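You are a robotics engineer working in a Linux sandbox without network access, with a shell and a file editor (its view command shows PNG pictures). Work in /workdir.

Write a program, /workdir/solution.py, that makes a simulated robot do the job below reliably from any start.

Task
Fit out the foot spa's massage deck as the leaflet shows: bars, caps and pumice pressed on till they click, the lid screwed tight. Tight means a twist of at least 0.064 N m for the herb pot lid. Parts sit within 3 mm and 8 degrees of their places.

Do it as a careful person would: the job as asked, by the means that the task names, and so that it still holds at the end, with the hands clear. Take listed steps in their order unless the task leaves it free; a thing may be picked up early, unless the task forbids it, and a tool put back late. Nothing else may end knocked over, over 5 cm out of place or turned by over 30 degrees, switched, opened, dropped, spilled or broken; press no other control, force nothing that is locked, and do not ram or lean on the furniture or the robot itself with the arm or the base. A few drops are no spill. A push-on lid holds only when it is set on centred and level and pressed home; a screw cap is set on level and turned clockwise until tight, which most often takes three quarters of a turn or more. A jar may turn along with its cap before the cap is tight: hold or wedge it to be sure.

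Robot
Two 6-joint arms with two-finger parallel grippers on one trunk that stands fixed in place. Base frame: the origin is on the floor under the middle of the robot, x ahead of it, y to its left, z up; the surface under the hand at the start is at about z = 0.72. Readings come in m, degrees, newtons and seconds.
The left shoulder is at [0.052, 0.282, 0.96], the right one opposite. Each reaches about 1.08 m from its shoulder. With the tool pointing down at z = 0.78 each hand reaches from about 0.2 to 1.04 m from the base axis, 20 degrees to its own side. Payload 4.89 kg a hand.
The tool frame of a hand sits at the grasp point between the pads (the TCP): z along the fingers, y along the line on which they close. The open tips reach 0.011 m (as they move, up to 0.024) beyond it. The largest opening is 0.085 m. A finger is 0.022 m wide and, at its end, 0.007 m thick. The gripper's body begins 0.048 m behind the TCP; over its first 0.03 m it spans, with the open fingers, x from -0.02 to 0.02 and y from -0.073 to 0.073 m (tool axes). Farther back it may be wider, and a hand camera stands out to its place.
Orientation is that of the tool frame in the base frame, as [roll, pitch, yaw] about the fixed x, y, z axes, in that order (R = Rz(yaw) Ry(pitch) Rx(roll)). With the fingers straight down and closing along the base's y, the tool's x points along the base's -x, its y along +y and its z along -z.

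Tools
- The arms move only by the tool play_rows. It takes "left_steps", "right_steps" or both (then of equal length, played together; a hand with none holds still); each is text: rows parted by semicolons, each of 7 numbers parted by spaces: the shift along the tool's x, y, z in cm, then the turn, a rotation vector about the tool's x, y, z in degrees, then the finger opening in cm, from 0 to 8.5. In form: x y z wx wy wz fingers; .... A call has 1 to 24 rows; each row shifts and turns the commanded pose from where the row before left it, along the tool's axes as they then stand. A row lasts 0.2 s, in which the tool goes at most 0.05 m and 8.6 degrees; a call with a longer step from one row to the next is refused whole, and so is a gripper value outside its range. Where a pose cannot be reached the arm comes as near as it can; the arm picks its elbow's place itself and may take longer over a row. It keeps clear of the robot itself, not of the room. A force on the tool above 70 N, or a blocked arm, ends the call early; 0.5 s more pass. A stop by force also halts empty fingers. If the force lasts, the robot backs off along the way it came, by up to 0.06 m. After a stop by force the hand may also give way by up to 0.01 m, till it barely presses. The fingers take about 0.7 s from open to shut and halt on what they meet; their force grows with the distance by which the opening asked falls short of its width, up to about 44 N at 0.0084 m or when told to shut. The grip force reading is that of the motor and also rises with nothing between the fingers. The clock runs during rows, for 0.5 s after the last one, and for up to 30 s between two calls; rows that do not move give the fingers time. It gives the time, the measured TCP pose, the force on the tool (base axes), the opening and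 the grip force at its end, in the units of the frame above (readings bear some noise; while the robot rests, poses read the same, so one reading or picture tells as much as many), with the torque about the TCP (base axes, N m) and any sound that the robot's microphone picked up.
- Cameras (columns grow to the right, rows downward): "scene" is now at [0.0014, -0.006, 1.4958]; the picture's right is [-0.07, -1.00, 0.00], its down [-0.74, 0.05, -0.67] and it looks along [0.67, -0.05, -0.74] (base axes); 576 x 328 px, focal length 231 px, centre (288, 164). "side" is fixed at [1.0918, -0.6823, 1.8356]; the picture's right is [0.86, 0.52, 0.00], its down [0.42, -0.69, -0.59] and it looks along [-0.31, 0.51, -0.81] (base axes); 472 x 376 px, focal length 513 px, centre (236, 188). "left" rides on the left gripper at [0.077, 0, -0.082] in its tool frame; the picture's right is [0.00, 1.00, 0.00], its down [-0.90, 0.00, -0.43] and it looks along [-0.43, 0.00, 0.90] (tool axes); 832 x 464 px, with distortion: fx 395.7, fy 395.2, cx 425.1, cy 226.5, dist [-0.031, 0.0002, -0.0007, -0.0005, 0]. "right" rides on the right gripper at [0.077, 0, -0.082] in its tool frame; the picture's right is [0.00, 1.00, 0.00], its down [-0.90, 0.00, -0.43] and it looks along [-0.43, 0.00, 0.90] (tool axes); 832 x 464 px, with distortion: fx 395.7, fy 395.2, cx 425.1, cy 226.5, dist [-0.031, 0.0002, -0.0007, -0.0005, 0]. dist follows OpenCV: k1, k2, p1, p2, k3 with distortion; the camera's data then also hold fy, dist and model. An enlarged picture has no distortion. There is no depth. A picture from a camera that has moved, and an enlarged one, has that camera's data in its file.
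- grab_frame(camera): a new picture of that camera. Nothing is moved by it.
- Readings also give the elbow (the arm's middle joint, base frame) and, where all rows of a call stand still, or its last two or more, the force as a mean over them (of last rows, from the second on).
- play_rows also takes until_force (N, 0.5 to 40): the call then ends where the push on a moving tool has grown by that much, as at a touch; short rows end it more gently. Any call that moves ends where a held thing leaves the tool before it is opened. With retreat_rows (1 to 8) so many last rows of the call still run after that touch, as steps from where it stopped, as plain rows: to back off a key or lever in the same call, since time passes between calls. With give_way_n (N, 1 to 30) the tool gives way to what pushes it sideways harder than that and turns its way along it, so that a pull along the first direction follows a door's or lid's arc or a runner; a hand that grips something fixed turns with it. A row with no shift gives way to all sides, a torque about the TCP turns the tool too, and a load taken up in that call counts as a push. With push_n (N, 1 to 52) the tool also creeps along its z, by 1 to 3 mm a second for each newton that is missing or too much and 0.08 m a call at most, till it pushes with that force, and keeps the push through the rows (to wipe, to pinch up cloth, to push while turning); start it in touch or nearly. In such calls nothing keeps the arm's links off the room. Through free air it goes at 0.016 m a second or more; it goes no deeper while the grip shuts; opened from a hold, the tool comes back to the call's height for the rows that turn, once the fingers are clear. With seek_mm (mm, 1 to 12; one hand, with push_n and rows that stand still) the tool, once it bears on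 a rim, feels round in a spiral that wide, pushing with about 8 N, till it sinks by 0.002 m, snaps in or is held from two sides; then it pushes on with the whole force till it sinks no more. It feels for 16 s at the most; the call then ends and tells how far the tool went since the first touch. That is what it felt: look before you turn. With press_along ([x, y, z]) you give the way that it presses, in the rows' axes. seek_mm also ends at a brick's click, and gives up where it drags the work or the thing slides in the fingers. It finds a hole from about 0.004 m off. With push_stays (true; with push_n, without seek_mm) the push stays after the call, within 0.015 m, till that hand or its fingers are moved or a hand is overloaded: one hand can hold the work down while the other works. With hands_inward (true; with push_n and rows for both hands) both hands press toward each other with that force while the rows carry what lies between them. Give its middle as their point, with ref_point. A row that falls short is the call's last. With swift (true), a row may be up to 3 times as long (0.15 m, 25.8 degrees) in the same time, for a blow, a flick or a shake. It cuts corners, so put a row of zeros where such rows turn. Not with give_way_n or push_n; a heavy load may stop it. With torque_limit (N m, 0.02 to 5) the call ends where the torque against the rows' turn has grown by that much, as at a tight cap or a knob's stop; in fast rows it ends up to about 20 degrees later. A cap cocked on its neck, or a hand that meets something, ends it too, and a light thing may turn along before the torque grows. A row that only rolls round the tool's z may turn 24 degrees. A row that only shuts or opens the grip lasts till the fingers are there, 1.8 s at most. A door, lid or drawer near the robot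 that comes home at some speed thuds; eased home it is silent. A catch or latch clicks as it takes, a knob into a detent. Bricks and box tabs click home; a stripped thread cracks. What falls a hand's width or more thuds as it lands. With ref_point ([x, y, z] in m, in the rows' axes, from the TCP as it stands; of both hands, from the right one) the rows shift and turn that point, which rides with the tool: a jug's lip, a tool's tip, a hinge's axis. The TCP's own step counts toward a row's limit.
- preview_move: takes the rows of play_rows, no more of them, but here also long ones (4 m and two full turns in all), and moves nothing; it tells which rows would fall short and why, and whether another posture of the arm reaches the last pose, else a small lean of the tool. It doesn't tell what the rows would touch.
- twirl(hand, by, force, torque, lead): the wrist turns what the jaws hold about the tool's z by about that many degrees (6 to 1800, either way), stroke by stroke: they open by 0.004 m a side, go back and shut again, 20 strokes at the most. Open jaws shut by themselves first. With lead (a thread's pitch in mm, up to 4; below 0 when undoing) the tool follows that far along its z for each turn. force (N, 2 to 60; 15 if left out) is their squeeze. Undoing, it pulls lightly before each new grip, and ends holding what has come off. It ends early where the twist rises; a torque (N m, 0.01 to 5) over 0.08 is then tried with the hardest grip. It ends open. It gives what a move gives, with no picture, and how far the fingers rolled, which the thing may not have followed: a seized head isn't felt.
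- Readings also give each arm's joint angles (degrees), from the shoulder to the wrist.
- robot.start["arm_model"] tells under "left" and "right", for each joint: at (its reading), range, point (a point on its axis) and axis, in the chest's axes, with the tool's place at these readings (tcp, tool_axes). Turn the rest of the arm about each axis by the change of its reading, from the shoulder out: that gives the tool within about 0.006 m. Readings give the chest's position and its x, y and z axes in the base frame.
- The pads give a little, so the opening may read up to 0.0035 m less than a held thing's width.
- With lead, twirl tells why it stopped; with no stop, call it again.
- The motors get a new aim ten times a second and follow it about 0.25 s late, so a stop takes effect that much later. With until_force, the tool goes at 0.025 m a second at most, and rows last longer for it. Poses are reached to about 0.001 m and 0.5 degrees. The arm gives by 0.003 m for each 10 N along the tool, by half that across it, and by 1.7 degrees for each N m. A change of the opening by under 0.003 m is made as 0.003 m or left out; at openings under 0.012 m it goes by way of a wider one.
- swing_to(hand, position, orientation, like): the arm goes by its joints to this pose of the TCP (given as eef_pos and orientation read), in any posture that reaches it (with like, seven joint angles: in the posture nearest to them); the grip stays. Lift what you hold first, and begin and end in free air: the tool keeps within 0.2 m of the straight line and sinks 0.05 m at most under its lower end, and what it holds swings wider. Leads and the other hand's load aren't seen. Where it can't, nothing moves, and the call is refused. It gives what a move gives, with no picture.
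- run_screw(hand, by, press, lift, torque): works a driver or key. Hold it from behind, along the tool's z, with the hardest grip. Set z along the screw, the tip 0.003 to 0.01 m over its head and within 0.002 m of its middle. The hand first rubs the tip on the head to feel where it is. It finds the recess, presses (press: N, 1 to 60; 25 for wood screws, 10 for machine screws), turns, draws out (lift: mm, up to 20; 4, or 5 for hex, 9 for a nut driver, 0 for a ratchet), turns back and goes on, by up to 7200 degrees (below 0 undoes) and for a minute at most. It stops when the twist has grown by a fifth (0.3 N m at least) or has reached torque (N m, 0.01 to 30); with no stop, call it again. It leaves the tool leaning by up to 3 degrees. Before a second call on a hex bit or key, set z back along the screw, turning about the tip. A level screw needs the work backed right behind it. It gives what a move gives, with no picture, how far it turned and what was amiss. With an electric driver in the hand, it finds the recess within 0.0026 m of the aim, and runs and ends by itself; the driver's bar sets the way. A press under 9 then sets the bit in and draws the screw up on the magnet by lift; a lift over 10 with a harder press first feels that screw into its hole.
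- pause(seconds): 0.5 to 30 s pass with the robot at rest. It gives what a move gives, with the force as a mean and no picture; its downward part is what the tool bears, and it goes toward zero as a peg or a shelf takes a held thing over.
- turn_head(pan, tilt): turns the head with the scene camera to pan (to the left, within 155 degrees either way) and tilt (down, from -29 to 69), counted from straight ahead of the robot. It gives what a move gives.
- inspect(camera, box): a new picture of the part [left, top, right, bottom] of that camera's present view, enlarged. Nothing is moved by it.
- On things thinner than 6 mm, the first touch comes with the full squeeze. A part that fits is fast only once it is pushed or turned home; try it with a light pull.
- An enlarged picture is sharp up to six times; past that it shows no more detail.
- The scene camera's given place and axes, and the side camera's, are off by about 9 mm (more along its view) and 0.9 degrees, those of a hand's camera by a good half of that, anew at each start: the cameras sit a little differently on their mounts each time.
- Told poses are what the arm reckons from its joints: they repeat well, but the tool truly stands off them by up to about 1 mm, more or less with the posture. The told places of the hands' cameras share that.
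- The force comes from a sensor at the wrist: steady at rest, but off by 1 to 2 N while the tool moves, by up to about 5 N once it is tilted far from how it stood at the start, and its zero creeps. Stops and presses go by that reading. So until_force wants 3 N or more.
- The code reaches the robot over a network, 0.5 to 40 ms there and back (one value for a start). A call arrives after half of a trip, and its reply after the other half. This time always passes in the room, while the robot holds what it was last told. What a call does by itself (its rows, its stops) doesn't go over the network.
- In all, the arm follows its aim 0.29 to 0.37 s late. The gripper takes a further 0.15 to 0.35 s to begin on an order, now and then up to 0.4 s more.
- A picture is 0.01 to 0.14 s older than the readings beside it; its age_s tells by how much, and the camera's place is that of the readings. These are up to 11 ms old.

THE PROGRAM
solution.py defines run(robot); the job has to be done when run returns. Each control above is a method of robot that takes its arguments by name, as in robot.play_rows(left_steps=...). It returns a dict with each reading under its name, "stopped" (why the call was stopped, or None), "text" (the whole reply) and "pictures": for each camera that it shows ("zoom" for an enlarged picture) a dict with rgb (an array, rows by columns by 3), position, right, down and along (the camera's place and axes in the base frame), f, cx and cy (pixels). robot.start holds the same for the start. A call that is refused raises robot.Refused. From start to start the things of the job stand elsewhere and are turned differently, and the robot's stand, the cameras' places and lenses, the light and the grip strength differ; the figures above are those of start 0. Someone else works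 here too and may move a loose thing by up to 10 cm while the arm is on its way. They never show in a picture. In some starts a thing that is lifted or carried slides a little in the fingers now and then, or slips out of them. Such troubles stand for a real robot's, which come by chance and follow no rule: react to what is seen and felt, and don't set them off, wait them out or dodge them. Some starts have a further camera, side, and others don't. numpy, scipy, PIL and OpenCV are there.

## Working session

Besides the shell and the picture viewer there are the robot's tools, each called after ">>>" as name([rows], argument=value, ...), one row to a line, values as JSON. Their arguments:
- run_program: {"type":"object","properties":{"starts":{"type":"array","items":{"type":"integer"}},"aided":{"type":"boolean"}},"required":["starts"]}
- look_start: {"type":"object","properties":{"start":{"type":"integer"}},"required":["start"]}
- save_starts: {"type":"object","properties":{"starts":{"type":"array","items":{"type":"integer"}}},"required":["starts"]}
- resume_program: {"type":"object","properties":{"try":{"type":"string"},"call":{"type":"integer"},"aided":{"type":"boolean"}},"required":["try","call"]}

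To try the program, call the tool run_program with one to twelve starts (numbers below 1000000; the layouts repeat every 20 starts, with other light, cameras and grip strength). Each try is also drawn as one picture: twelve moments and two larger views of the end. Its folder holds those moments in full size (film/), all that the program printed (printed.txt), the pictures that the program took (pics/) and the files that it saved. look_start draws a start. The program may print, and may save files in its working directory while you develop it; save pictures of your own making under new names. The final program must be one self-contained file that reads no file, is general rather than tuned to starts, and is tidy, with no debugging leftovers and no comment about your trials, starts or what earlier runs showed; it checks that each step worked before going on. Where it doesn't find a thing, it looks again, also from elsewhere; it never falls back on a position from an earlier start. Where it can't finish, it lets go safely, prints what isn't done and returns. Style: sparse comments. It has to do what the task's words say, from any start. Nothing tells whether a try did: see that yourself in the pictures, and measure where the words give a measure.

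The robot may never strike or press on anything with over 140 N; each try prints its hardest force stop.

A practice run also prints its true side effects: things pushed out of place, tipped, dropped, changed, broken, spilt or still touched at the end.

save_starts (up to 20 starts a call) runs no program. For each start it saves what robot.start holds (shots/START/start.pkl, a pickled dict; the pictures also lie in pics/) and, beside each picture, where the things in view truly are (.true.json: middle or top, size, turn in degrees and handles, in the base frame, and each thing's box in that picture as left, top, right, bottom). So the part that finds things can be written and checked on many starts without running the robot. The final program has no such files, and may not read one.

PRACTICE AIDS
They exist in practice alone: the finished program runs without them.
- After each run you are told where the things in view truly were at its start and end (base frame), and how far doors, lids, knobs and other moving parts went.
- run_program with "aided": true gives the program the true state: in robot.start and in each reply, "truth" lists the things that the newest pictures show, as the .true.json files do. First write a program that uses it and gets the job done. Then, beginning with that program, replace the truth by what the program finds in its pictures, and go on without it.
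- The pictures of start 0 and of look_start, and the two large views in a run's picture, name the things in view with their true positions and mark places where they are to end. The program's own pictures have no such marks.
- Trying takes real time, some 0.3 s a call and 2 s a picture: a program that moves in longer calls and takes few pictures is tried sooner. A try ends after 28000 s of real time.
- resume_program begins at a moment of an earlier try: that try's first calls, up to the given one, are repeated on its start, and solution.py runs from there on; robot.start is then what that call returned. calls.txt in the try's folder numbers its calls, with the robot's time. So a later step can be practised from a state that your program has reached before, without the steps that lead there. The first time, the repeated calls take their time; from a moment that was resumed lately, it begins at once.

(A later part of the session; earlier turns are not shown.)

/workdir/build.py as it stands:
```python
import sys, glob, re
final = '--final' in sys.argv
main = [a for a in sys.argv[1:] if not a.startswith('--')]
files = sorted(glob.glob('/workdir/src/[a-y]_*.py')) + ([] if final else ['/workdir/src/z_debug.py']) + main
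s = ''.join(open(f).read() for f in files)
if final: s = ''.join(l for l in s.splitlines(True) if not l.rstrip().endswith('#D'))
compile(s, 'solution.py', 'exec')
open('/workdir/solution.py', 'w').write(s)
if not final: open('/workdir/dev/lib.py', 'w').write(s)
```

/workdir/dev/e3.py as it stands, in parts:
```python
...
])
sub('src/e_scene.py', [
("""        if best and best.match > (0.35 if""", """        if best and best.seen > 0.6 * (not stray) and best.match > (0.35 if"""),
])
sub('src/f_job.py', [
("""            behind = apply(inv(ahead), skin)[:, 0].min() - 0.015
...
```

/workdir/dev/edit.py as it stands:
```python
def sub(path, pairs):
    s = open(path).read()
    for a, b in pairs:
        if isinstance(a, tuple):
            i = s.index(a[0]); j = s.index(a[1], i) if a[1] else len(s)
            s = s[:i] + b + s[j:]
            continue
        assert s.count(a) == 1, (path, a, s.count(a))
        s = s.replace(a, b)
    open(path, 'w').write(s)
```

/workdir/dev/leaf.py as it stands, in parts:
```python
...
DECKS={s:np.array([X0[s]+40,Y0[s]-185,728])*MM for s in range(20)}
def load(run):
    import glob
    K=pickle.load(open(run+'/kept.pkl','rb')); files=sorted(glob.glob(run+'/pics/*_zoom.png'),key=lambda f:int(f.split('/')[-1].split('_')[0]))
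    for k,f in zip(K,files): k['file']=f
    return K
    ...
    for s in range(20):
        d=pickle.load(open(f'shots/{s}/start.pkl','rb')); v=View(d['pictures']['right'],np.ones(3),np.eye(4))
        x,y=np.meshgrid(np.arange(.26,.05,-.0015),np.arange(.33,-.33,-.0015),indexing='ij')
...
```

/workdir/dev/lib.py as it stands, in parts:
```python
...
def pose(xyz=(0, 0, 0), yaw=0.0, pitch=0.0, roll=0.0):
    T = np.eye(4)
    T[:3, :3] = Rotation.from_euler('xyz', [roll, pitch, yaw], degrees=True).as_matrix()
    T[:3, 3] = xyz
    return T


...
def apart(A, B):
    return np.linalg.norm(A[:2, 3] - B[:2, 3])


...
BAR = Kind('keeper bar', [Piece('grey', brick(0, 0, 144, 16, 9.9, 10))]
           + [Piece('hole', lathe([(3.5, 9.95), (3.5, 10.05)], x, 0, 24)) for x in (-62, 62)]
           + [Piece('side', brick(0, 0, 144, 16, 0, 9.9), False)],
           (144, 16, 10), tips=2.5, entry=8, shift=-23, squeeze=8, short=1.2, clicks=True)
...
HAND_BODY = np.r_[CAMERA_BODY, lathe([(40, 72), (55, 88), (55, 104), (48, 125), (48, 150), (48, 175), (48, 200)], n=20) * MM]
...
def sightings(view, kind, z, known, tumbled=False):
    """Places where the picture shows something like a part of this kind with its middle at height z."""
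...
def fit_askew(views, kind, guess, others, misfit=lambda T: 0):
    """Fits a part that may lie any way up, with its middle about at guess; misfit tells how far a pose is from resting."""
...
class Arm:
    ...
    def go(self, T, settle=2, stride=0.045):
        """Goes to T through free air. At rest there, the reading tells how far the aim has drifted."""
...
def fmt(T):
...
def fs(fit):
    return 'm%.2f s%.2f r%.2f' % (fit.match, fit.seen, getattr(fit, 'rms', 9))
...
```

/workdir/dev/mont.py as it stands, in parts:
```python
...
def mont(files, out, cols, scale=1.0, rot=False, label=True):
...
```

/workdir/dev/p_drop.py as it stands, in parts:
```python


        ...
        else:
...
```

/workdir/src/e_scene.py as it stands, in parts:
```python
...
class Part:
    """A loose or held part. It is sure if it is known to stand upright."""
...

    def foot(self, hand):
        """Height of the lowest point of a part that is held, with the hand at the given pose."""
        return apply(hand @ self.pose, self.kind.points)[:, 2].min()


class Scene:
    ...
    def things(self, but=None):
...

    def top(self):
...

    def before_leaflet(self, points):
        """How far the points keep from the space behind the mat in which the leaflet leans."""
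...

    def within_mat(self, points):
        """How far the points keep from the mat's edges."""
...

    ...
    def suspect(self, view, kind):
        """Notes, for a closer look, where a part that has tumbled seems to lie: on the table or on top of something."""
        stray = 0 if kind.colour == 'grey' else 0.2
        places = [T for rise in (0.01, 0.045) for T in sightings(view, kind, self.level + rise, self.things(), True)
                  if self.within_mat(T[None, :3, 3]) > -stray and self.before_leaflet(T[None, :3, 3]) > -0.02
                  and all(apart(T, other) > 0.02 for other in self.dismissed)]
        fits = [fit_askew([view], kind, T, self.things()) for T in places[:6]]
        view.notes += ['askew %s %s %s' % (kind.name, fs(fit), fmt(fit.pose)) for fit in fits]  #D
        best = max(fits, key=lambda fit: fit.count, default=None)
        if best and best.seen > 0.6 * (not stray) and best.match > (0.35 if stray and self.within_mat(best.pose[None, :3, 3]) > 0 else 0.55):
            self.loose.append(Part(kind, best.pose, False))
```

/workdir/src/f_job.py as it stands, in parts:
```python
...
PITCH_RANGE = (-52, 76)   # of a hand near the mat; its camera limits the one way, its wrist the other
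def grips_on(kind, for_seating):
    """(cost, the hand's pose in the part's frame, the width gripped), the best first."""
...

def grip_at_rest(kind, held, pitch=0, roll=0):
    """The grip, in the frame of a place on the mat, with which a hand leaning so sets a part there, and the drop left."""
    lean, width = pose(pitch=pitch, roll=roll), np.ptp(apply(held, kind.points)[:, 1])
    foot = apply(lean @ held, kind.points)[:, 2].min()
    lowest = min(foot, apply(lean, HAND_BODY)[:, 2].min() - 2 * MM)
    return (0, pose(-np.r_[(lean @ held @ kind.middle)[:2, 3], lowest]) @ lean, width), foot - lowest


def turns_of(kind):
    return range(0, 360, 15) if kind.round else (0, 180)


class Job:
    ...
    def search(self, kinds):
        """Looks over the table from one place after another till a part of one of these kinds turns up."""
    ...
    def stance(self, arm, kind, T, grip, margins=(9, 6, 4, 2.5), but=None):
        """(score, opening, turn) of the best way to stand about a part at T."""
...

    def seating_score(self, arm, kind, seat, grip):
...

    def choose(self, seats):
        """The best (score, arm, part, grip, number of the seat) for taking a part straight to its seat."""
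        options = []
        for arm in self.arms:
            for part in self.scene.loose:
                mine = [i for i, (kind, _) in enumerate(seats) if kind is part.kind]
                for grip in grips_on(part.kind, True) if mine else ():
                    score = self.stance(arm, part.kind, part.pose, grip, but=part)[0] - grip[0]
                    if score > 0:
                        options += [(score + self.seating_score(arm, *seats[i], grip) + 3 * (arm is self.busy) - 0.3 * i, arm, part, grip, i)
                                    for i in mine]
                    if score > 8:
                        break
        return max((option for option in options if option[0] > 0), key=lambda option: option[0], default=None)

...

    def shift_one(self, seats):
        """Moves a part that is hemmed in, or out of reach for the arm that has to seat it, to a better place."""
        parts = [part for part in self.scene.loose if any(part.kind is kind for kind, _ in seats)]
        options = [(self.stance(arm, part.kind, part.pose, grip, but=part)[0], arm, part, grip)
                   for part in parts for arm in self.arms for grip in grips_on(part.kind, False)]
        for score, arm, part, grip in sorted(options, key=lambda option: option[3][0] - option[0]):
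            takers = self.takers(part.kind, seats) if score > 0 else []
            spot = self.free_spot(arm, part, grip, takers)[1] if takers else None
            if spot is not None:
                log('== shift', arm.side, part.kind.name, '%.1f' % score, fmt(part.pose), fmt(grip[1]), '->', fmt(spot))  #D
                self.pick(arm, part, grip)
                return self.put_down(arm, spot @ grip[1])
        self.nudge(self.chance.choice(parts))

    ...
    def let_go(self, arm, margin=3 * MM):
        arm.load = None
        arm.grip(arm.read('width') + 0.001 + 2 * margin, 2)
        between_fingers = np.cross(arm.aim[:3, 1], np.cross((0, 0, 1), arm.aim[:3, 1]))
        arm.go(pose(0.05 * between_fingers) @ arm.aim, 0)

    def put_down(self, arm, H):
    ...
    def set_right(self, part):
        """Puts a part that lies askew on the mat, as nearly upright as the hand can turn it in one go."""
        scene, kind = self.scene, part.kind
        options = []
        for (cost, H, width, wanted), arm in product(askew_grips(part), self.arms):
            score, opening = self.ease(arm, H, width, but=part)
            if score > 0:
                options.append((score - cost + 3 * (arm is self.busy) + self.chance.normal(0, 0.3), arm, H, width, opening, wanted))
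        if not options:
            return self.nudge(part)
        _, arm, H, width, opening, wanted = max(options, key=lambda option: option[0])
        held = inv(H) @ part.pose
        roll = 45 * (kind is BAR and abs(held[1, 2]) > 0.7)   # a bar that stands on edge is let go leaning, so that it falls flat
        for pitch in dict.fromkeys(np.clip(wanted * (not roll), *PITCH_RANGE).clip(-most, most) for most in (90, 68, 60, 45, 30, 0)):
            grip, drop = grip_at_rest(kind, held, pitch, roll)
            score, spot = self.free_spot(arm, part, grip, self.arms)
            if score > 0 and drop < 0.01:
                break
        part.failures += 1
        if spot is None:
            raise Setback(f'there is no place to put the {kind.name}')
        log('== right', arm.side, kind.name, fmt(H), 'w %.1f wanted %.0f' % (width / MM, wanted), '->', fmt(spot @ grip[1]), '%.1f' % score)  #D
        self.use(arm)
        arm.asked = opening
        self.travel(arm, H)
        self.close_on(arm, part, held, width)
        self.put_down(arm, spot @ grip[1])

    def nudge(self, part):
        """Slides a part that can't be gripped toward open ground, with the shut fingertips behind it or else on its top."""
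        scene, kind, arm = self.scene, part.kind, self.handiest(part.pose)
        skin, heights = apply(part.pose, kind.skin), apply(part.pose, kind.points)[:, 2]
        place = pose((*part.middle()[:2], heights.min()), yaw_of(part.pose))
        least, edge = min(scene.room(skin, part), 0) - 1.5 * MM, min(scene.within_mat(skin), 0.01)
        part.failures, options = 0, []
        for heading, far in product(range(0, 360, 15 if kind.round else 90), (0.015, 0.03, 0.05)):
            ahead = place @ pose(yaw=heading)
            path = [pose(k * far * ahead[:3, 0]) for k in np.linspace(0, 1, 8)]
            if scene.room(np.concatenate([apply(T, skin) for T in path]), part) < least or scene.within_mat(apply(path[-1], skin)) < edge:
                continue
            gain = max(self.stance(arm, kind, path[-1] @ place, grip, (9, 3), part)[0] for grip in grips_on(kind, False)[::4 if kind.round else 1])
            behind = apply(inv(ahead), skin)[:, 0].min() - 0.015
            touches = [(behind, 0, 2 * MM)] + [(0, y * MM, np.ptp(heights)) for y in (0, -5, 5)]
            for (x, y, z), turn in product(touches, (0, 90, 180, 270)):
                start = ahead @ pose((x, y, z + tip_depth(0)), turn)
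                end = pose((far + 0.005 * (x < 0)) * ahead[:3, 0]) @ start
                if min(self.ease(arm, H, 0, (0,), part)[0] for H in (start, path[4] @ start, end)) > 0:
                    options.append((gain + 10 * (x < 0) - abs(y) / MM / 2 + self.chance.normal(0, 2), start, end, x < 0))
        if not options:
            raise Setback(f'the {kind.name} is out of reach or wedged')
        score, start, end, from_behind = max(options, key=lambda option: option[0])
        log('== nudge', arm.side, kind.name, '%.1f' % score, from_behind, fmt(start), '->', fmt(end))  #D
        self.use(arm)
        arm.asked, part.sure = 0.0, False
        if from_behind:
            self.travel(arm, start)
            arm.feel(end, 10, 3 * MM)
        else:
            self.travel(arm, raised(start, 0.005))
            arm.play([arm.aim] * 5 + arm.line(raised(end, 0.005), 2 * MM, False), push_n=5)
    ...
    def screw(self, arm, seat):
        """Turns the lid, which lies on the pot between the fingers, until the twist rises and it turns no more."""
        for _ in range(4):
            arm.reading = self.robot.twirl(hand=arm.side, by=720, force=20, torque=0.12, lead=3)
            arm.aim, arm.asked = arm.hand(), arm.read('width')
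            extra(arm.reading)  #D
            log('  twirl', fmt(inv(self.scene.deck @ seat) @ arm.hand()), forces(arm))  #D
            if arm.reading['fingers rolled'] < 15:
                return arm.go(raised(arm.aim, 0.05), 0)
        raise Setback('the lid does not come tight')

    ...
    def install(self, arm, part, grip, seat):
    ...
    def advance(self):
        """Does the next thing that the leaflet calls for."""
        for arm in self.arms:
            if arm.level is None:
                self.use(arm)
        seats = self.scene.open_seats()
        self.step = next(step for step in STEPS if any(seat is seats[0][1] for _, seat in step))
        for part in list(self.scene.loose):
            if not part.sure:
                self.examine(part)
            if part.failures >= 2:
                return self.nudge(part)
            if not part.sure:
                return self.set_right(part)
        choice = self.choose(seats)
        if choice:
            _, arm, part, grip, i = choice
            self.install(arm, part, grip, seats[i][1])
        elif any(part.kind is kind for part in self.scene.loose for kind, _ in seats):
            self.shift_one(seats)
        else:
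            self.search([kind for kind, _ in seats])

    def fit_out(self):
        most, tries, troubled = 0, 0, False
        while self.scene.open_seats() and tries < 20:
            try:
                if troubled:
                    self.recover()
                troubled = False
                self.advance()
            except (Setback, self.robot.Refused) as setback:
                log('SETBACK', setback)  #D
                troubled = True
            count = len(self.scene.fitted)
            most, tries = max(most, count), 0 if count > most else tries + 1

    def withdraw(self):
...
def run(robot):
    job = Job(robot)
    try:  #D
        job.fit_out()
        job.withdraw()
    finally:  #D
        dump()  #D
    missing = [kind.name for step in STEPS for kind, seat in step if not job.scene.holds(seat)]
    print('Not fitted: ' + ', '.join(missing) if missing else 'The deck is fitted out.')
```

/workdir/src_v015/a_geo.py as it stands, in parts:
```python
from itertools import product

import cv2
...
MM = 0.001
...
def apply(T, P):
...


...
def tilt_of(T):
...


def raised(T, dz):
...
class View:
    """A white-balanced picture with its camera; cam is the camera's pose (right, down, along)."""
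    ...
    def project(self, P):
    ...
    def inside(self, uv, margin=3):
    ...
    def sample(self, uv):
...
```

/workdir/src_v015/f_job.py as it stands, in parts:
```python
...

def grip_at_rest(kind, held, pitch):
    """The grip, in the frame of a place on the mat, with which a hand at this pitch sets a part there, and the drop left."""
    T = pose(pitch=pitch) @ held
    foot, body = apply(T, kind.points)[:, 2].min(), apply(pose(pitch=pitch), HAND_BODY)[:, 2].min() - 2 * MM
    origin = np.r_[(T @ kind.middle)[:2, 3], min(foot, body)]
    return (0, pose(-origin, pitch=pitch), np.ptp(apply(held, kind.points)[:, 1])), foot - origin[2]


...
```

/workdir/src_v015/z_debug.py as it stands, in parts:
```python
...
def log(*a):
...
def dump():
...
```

View /workdir/pics/m1.png

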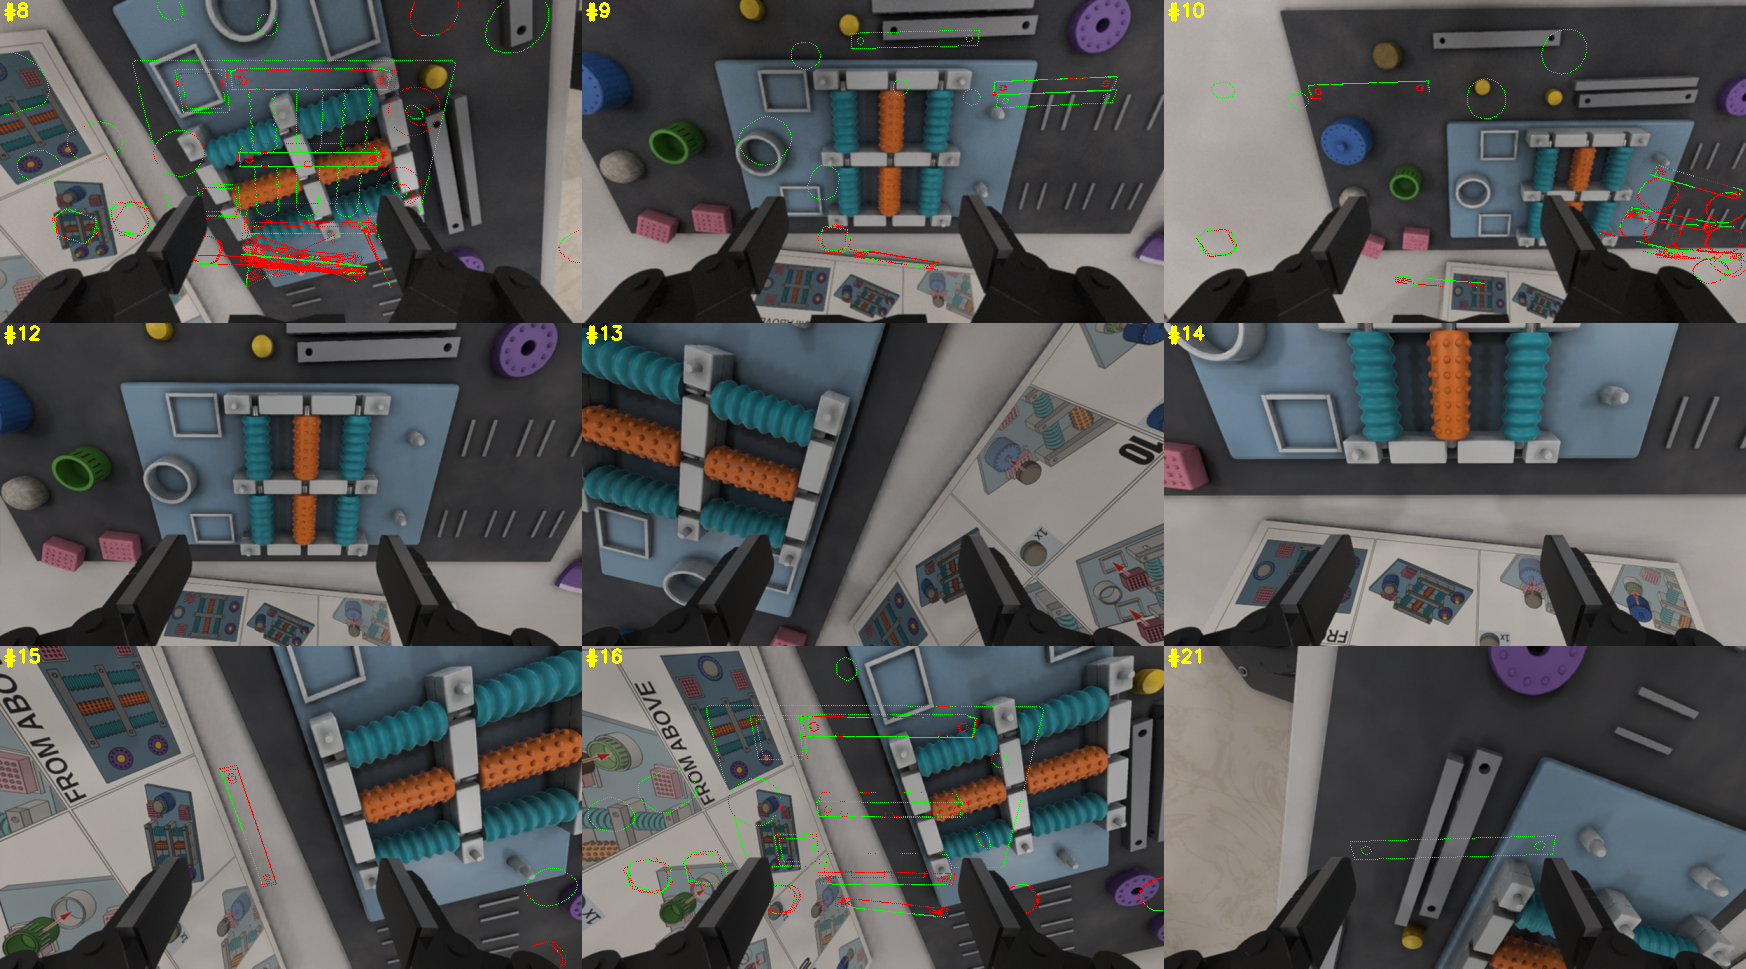

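```bash
cd /workdir && python3 - <<'EOF'
import sys; sys.path.insert(0,'dev')
from edit import sub
sub('src/e_scene.py', [
(("        stray = 0 if kind.colour == 'grey' else 0.2", None), '''        grey = kind.colour == 'grey'   # as are many edges of the table
        places = [T for rise in (0.01, 0.045) for T in sightings(view, kind, self.level + rise, self.things(), True)
                  if self.within_mat(T[None, :3, 3]) > (0 if grey else -0.2) and self.before_leaflet(T[None, :3, 3]) > -0.02
                  and all(apart(T, other) > 0.02 for other in self.dismissed)]
        fits = [fit_askew([view], kind, T, self.things()) for T in places[:6]]
        view.notes += ['askew %s %s %s' % (kind.name, fs(fit), fmt(fit.pose)) for fit in fits]  #D
        fits = [fit for fit in fits if (min(fit.match, fit.seen) > 0.7 if grey else
                                        fit.match > (0.4 if self.within_mat(fit.pose[None, :3, 3]) > 0 else 0.6))]
        if fits:
            self.loose.append(Part(kind, max(fits, key=lambda fit: fit.count).pose, False))
'''),
])
EOF
python3 build.py dev/p_resume.py
```

```text
(no output)
```

>>> resume_program(try="015_start4", call=179)

```text
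start 4: the program ran to its end; ended at 525 s after 64 calls; force stops 0; side effects: none; picture: runs/022_start4/film.png
truly, at the start (base frame, m): ribbed roller middle [0.715, 0.155, 0.741], turned -90.0 degrees; studded roller middle [0.715, 0.035, 0.741], turned -90.0 degrees; ribbed roller middle [0.715, 0.095, 0.741], turned -90.0 degrees; ribbed roller middle [0.605, 0.095, 0.741], turned -90.0 degrees; studded roller middle [0.605, 0.155, 0.741], turned -90.0 degrees; ribbed roller middle [0.605, 0.035, 0.741], turned -90.0 degrees; heel disc middle [0.465, 0.135, 0.734], turned -27.0 degrees; toe pad middle [0.746, -0.381, 0.736], turned 82.0 degrees; heel disc middle [0.519, 0.046, 0.734], turned 157.0 degrees; toe pad middle [0.759, -0.458, 0.736], turned -116.0 degrees; herb basket middle [0.635, -0.385, 0.743], turned -86.0 degrees; pressed herb block middle [0.468, -0.39, 0.74], turned -117.0 degrees; keeper bar middle [0.505, -0.085, 0.733], turned -89.0 degrees; keeper bar middle [0.452, -0.085, 0.733], turned -89.0 degrees; keeper bar middle [0.452, -0.265, 0.733], turned -89.0 degrees; disc cap middle [0.519, -0.19, 0.735], turned 178.0 degrees
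truly, at the end (base frame, m): ribbed roller middle [0.685, -0.196, 0.759], turned -90.0 degrees; studded roller middle [0.605, -0.15, 0.759], turned -90.0 degrees; ribbed roller middle [0.686, -0.104, 0.759], turned -90.0 degrees; ribbed roller middle [0.606, -0.196, 0.759], turned -90.0 degrees; studded roller middle [0.685, -0.15, 0.759], turned -90.0 degrees; ribbed roller middle [0.605, -0.104, 0.759], turned -90.0 degrees; heel disc middle [0.465, 0.135, 0.734], turned -27.0 degrees; toe pad middle [0.746, -0.381, 0.736], turned 82.0 degrees; heel disc middle [0.519, 0.046, 0.734], turned 157.0 degrees; toe pad middle [0.759, -0.458, 0.736], turned -116.0 degrees; herb basket middle [0.635, -0.385, 0.743], turned -86.0 degrees; pressed herb block middle [0.468, -0.39, 0.74], turned -117.0 degrees; keeper bar middle [0.521, -0.086, 0.733], turned -88.0 degrees; keeper bar middle [0.489, -0.096, 0.733], turned -89.0 degrees; keeper bar middle [0.452, -0.265, 0.733], turned -89.0 degrees; disc cap middle [0.519, -0.19, 0.735], turned 178.0 degrees
The deck is fitted out.
```

```bash
cd /workdir; grep -E "RESUME|SETBACK|examine|== |REVIEW|left the tool|nudged|put |press|grip" runs/022_start4/log.txt | cut -c1-210
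```

```text
[ 413 c23 #8] RESUME 1 6
[ 440 c33 #13] examine keeper bar (451.2 -264.9 734.1 | 0.0 0.0 0.0) (451.0 -266.0 737.4 | 0.0 0.0 90.0) m0.99 s0.98 r0.09 (451.6 -264.8 733.3 | -0.3 -0.0 90.8) tilt 0 misfit 0.9
[ 458 c40 #16] examine keeper bar (520.1 -86.6 734.1 | 0.0 0.0 0.0) (520.0 -84.0 738.9 | 0.0 0.0 90.0) m1.00 s0.85 r0.05 (520.7 -86.1 733.4 | -0.1 0.0 92.1) tilt 0 misfit 0.8
[ 476 c47 #19] examine keeper bar (499.1 -103.8 749.0 | 0.0 0.0 0.0) (499.6 -96.0 742.4 | 0.0 0.0 96.0) m0.99 s0.98 r0.05 (501.6 -96.0 736.6 | 88.8 0.1 91.5) tilt 89 misfit 0.7
[ 476 c47 #19] == nudge left keeper bar 16.9 False (501.6 -96.0 768.3 | 0.0 0.0 91.5) -> (451.6 -97.3 768.3 | 0.0 0.0 91.5)
[ 494 c51 #19]   nudged (453.9 -97.4 752.1 | -0.6 0.0 91.5) F[4.4 0.3 4.2] T[0.15 0.02 0.01] w0.0 g25
[ 515 c61 #22] examine keeper bar (468.2 -97.0 736.6 | 0.0 0.0 0.0) (489.2 -99.2 738.2 | 0.0 0.0 90.0) m1.00 s0.96 r0.05 (489.0 -96.2 733.0 | -0.9 -0.0 91.5) tilt 1 misfit 1.2
```

```bash
cd /workdir && cat > dev/e4.py <<'EOF'
import sys; sys.path.insert(0,'dev')
from edit import sub
sub('src/a_geo.py', [
("from itertools import product\n", '''"""Fits out the foot spa's massage deck in the order of the leaflet.

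The deck and the parts are found by fitting their outlines to pictures from the hand cameras. Each part is gripped,
lined up over its seat by sight, lowered by feel, pressed or screwed home where it has to be, and looked at again.
A part that slips, tumbles or is moved is looked for, stood upright and taken anew.
"""
from itertools import product
'''),
])
sub('src/f_job.py', [
(("def grip_at_rest(", "def turns_of("), '''def grip_at_rest(kind, held, pitch=0):
    """The grip, in the frame of a place on the mat, with which a hand at this pitch sets a part there, and the drop left."""
    lean = pose(pitch=pitch)
    foot = apply(lean @ held, kind.points)[:, 2].min()
    origin = np.r_[(lean @ held @ kind.middle)[:2, 3], min(foot, apply(lean, HAND_BODY)[:, 2].min() - 2 * MM)]
    return (0, pose(-origin, pitch=pitch), np.ptp(apply(held, kind.points)[:, 1])), foot - origin[2]


'''),
("""        between_fingers = np.cross(arm.aim[:3, 1], np.cross((0, 0, 1), arm.aim[:3, 1]))
        arm.go(pose(0.05 * between_fingers) @ arm.aim, 0)
""", """        arm.go(raised(arm.aim, 0.05), 0)
"""),
("""        if not options:
            return self.nudge(part)
""", """        if not options or part.on_edge():
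            return self.nudge(part)
"""),
("""        roll = 45 * (kind is BAR and abs(held[1, 2]) > 0.7)   # a bar that stands on edge is let go leaning, so that it falls flat
""", ""),
("np.clip(wanted * (not roll), *PITCH_RANGE)", "np.clip(wanted, *PITCH_RANGE)"),
("grip_at_rest(kind, held, pitch, roll)", "grip_at_rest(kind, held, pitch)"),
('''        """Slides a part that can't be gripped toward open ground, with the shut fingertips behind it or else on its top."""
''', '''        """Slides a part toward open ground, with the shut fingertips behind it or else on its top, which tips a bar on edge."""
'''),
("""                    options.append((gain + 10 * (x < 0) - abs(y) / MM / 2 + self.chance.normal(0, 2), start, end, x < 0))
""", """                    suits = x == 0 and heading % 180 == 90 if part.on_edge() else x < 0
                    options.append((gain + 10 * suits - abs(y) / MM / 2 + self.chance.normal(0, 2), start, end, x < 0))
"""),
("        score, start, end, from_behind = max(", "        _, start, end, from_behind = max("),
("log('== nudge', arm.side, kind.name, '%.1f' % score, ", "log('== nudge', arm.side, kind.name, '%.1f' % _, "),
("    def choose(self, seats):", "    def choose(self, parts, seats):"),
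("""        for arm in self.arms:
            for part in self.scene.loose:
                mine = [i for i, (kind, _) in enumerate(seats) if kind is part.kind]
                for grip in grips_on(part.kind, True) if mine else ():
                    score = self.stance(arm, part.kind, part.pose, grip, but=part)[0] - grip[0]
                    if score > 0:
                        options += [(score + self.seating_score(arm, *seats[i], grip) + 3 * (arm is self.busy) - 0.3 * i, arm, part, grip, i)
                                    for i in mine]
                    if score > 8:
                        break
""", """        for arm, part in product(self.arms, parts):
            for grip in grips_on(part.kind, True):
                score = self.stance(arm, part.kind, part.pose, grip, but=part)[0] - grip[0]
                options += [(score + self.seating_score(arm, kind, seat, grip) + 3 * (arm is self.busy) - 0.3 * i, arm, part, grip, seat)
                            for i, (kind, seat) in enumerate(seats) if kind is part.kind and score > 0]
                if score > 8:
                    break
"""),
("The best (score, arm, part, grip, number of the seat) for", "The best (score, arm, part, grip, seat) for"),
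("    def shift_one(self, seats):", "    def shift_one(self, parts, seats):"),
("""        parts = [part for part in self.scene.loose if any(part.kind is kind for kind, _ in seats)]
        options = [(self.stance""", """        options = [(self.stance"""),
(("        choice = self.choose(seats)", "    def fit_out("), '''        parts = [part for part in self.scene.loose if any(part.kind is kind for kind, _ in seats)]
        parts = [part for part in parts if part.pose[2, 3] > self.scene.level + 0.005] or parts   # those on top of things go first
        choice = self.choose(parts, seats)
        if choice:
            self.install(*choice[1:])
        elif parts:
            self.shift_one(parts, seats)
        else:
            self.search([kind for kind, _ in seats])

'''),
("""                log('SETBACK', setback)  #D
""", """                log('SETBACK', setback)  #D
                print(f'Setback: {setback}.')
"""),
("""    try:  #D
        job.fit_out()
        job.withdraw()
    finally:  #D
        dump()  #D
""", """    job.fit_out()
    job.withdraw()
"""),
])
sub('src/e_scene.py', [
("    def foot(self, hand):", '''    def on_edge(self):
        return self.kind is BAR and tilt_of(self.pose) > 60

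    def foot(self, hand):'''),
])
open('src/z_debug.py','a').write('''_plain_run = run
def run(robot):
    try: _plain_run(robot)
    finally: dump()
''')
EOF
python3 dev/e4.py && python3 build.py && python3 dev/t_stuck.py 2>&1 | grep -E "==|SETBACK|Error|\['" | cut -c1-150; cat > dev/t_leaf.py <<'EOF'
import sys; sys.path.insert(0,'dev')
from t_hover import *
ims=[]; done=set()
for run in sorted(glob.glob('runs/01[015]_start*')+glob.glob('runs/00[79]_start*')):
    s=int(run.split('start')[1])
    if s%20 in done: continue
    done.add(s%20); f=sorted(glob.glob(run+'/pics/*_zoom.png'))[0]; im=cv2.imread(f)
    ims.append((s%20,im))
out=[]
for s in range(20):
    d=pickle.load(open(f'shots/{s}/start.pkl','rb'))
    best=None
    for side in('right','left'):
        v=View(d['pictures'][side],np.ones(3),np.eye(4))
        z,y=np.meshgrid(np.arange(.27,-.02,-.0012),np.arange(.27,-.27,-.0012),indexing='ij')
        q=(np.dstack([.19+.5*z,y,z])+DECKS[s]-v.cam[:3,3])@v.cam[:3,:3]; u=q[...,:2]/q[...,2:]; u*=1-.031*(u**2).sum(-1,keepdims=True)
        uv=u*v.f+v.centre; n=v.inside(uv).mean()
        if best is None or n>best[0]: best=(n,np.uint8(np.clip(v.sample(uv),0,255))[...,::-1].copy())
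    v=View(d['pictures']['scene'],np.ones(3),np.eye(4))
    im=np.uint8(np.clip(v.sample(v.project(np.dstack([.19+.5*z,y,z])+DECKS[s])),0,255))[...,::-1].copy()
    cv2.putText(im,str(s),(2,14),0,.5,(0,0,255),1); out.append(im)
mont(out,'pics/m1.png',4)
EOF
python3 dev/t_leaf.py
```

```text
    == shift left ribbed roller 9.2 (809.0 94.6 742.8 | 0.0 0.0 166.4) (0.0 0.0 20.0 | 0.0 0.0 90.0) -> (684.9 240.2 729.0 | 0.0 0.0 -90.0)
    == nudge left ribbed roller 24.1 True (861.0 82.0 767.9 | 0.0 0.0 -13.6) -> (841.6 86.7 767.9 | 0.0 0.0 -13.6)
    == shift right ribbed roller 10.0 (704.2 -16.6 728.6 | 0.0 0.0 1.4) (0.0 0.0 20.0 | 0.0 0.0 90.0) -> (614.9 -280.9 728.6 | 0.0 0.0 -89.8)
    == nudge right studded roller 24.4 True (743.4 20.2 754.1 | 0.0 0.0 91.4) -> (708.4 19.3 754.1 | 0.0 0.0 91.4)
    == nudge right studded roller 23.6 True (876.5 -16.9 754.1 | 0.0 0.0 -89.9) -> (856.5 -17.0 754.1 | 0.0 0.0 -89.9)
    == nudge right disc cap 9.4 False (568.2 19.8 784.1 | 0.0 0.0 57.5) -> (576.3 32.5 784.1 | 0.0 0.0 57.5)
    == nudge right disc cap 9.4 False (568.2 19.8 784.1 | 0.0 0.0 147.5) -> (595.0 62.0 784.1 | 0.0 0.0 147.5)
    == nudge right disc cap 10.7 False (568.2 19.8 784.1 | 0.0 0.0 147.5) -> (576.3 32.5 784.1 | 0.0 0.0 147.5)
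    == nudge left keeper bar 26.9 False (501.8 -96.2 767.9 | 0.0 0.0 91.4) -> (451.8 -97.4 767.9 | 0.0 0.0 91.4)
    == nudge left keeper bar 25.3 False (501.8 -96.2 767.9 | 0.0 0.0 91.4) -> (471.8 -96.9 767.9 | 0.0 0.0 91.4)
    == nudge left keeper bar 25.8 False (501.8 -96.2 767.9 | 0.0 0.0 91.4) -> (451.8 -97.4 767.9 | 0.0 0.0 91.4)
    == nudge left keeper bar 25.9 False (501.8 -96.2 767.9 | 0.0 0.0 -88.6) -> (471.8 -96.9 767.9 | 0.0 0.0 -88.6)
   ['(604.8 -26.4 768.9 | -0.0 1.0 90.0)']
   ['(605.9 -24.6 771.1 | 0.5 0.2 89.7)']
   ['(605.2 -24.6 772.2 | 1.3 -0.8 89.9)']
```

View /workdir/pics/m1.png

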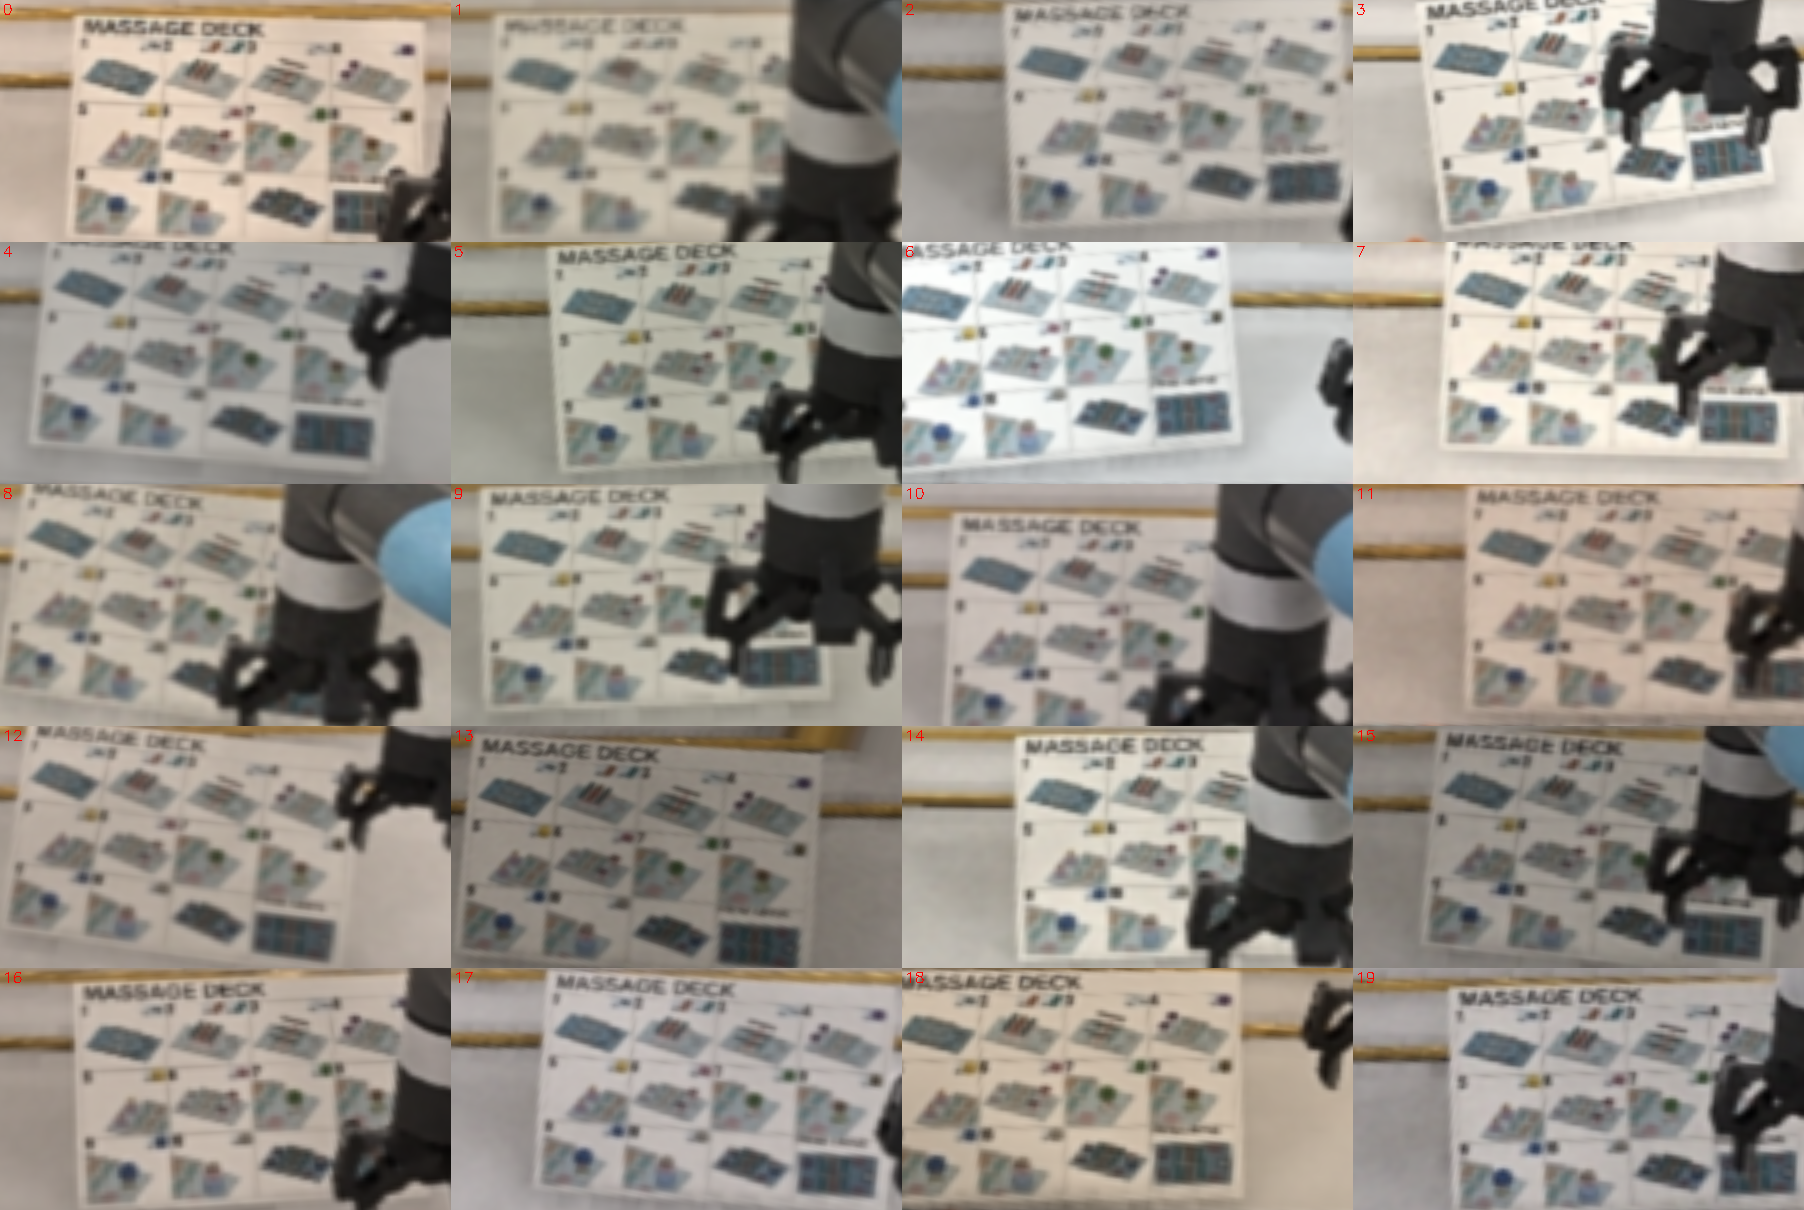

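```bash
cd /workdir && python3 build.py dev/p_drop.py
```

```text
(no output)
```

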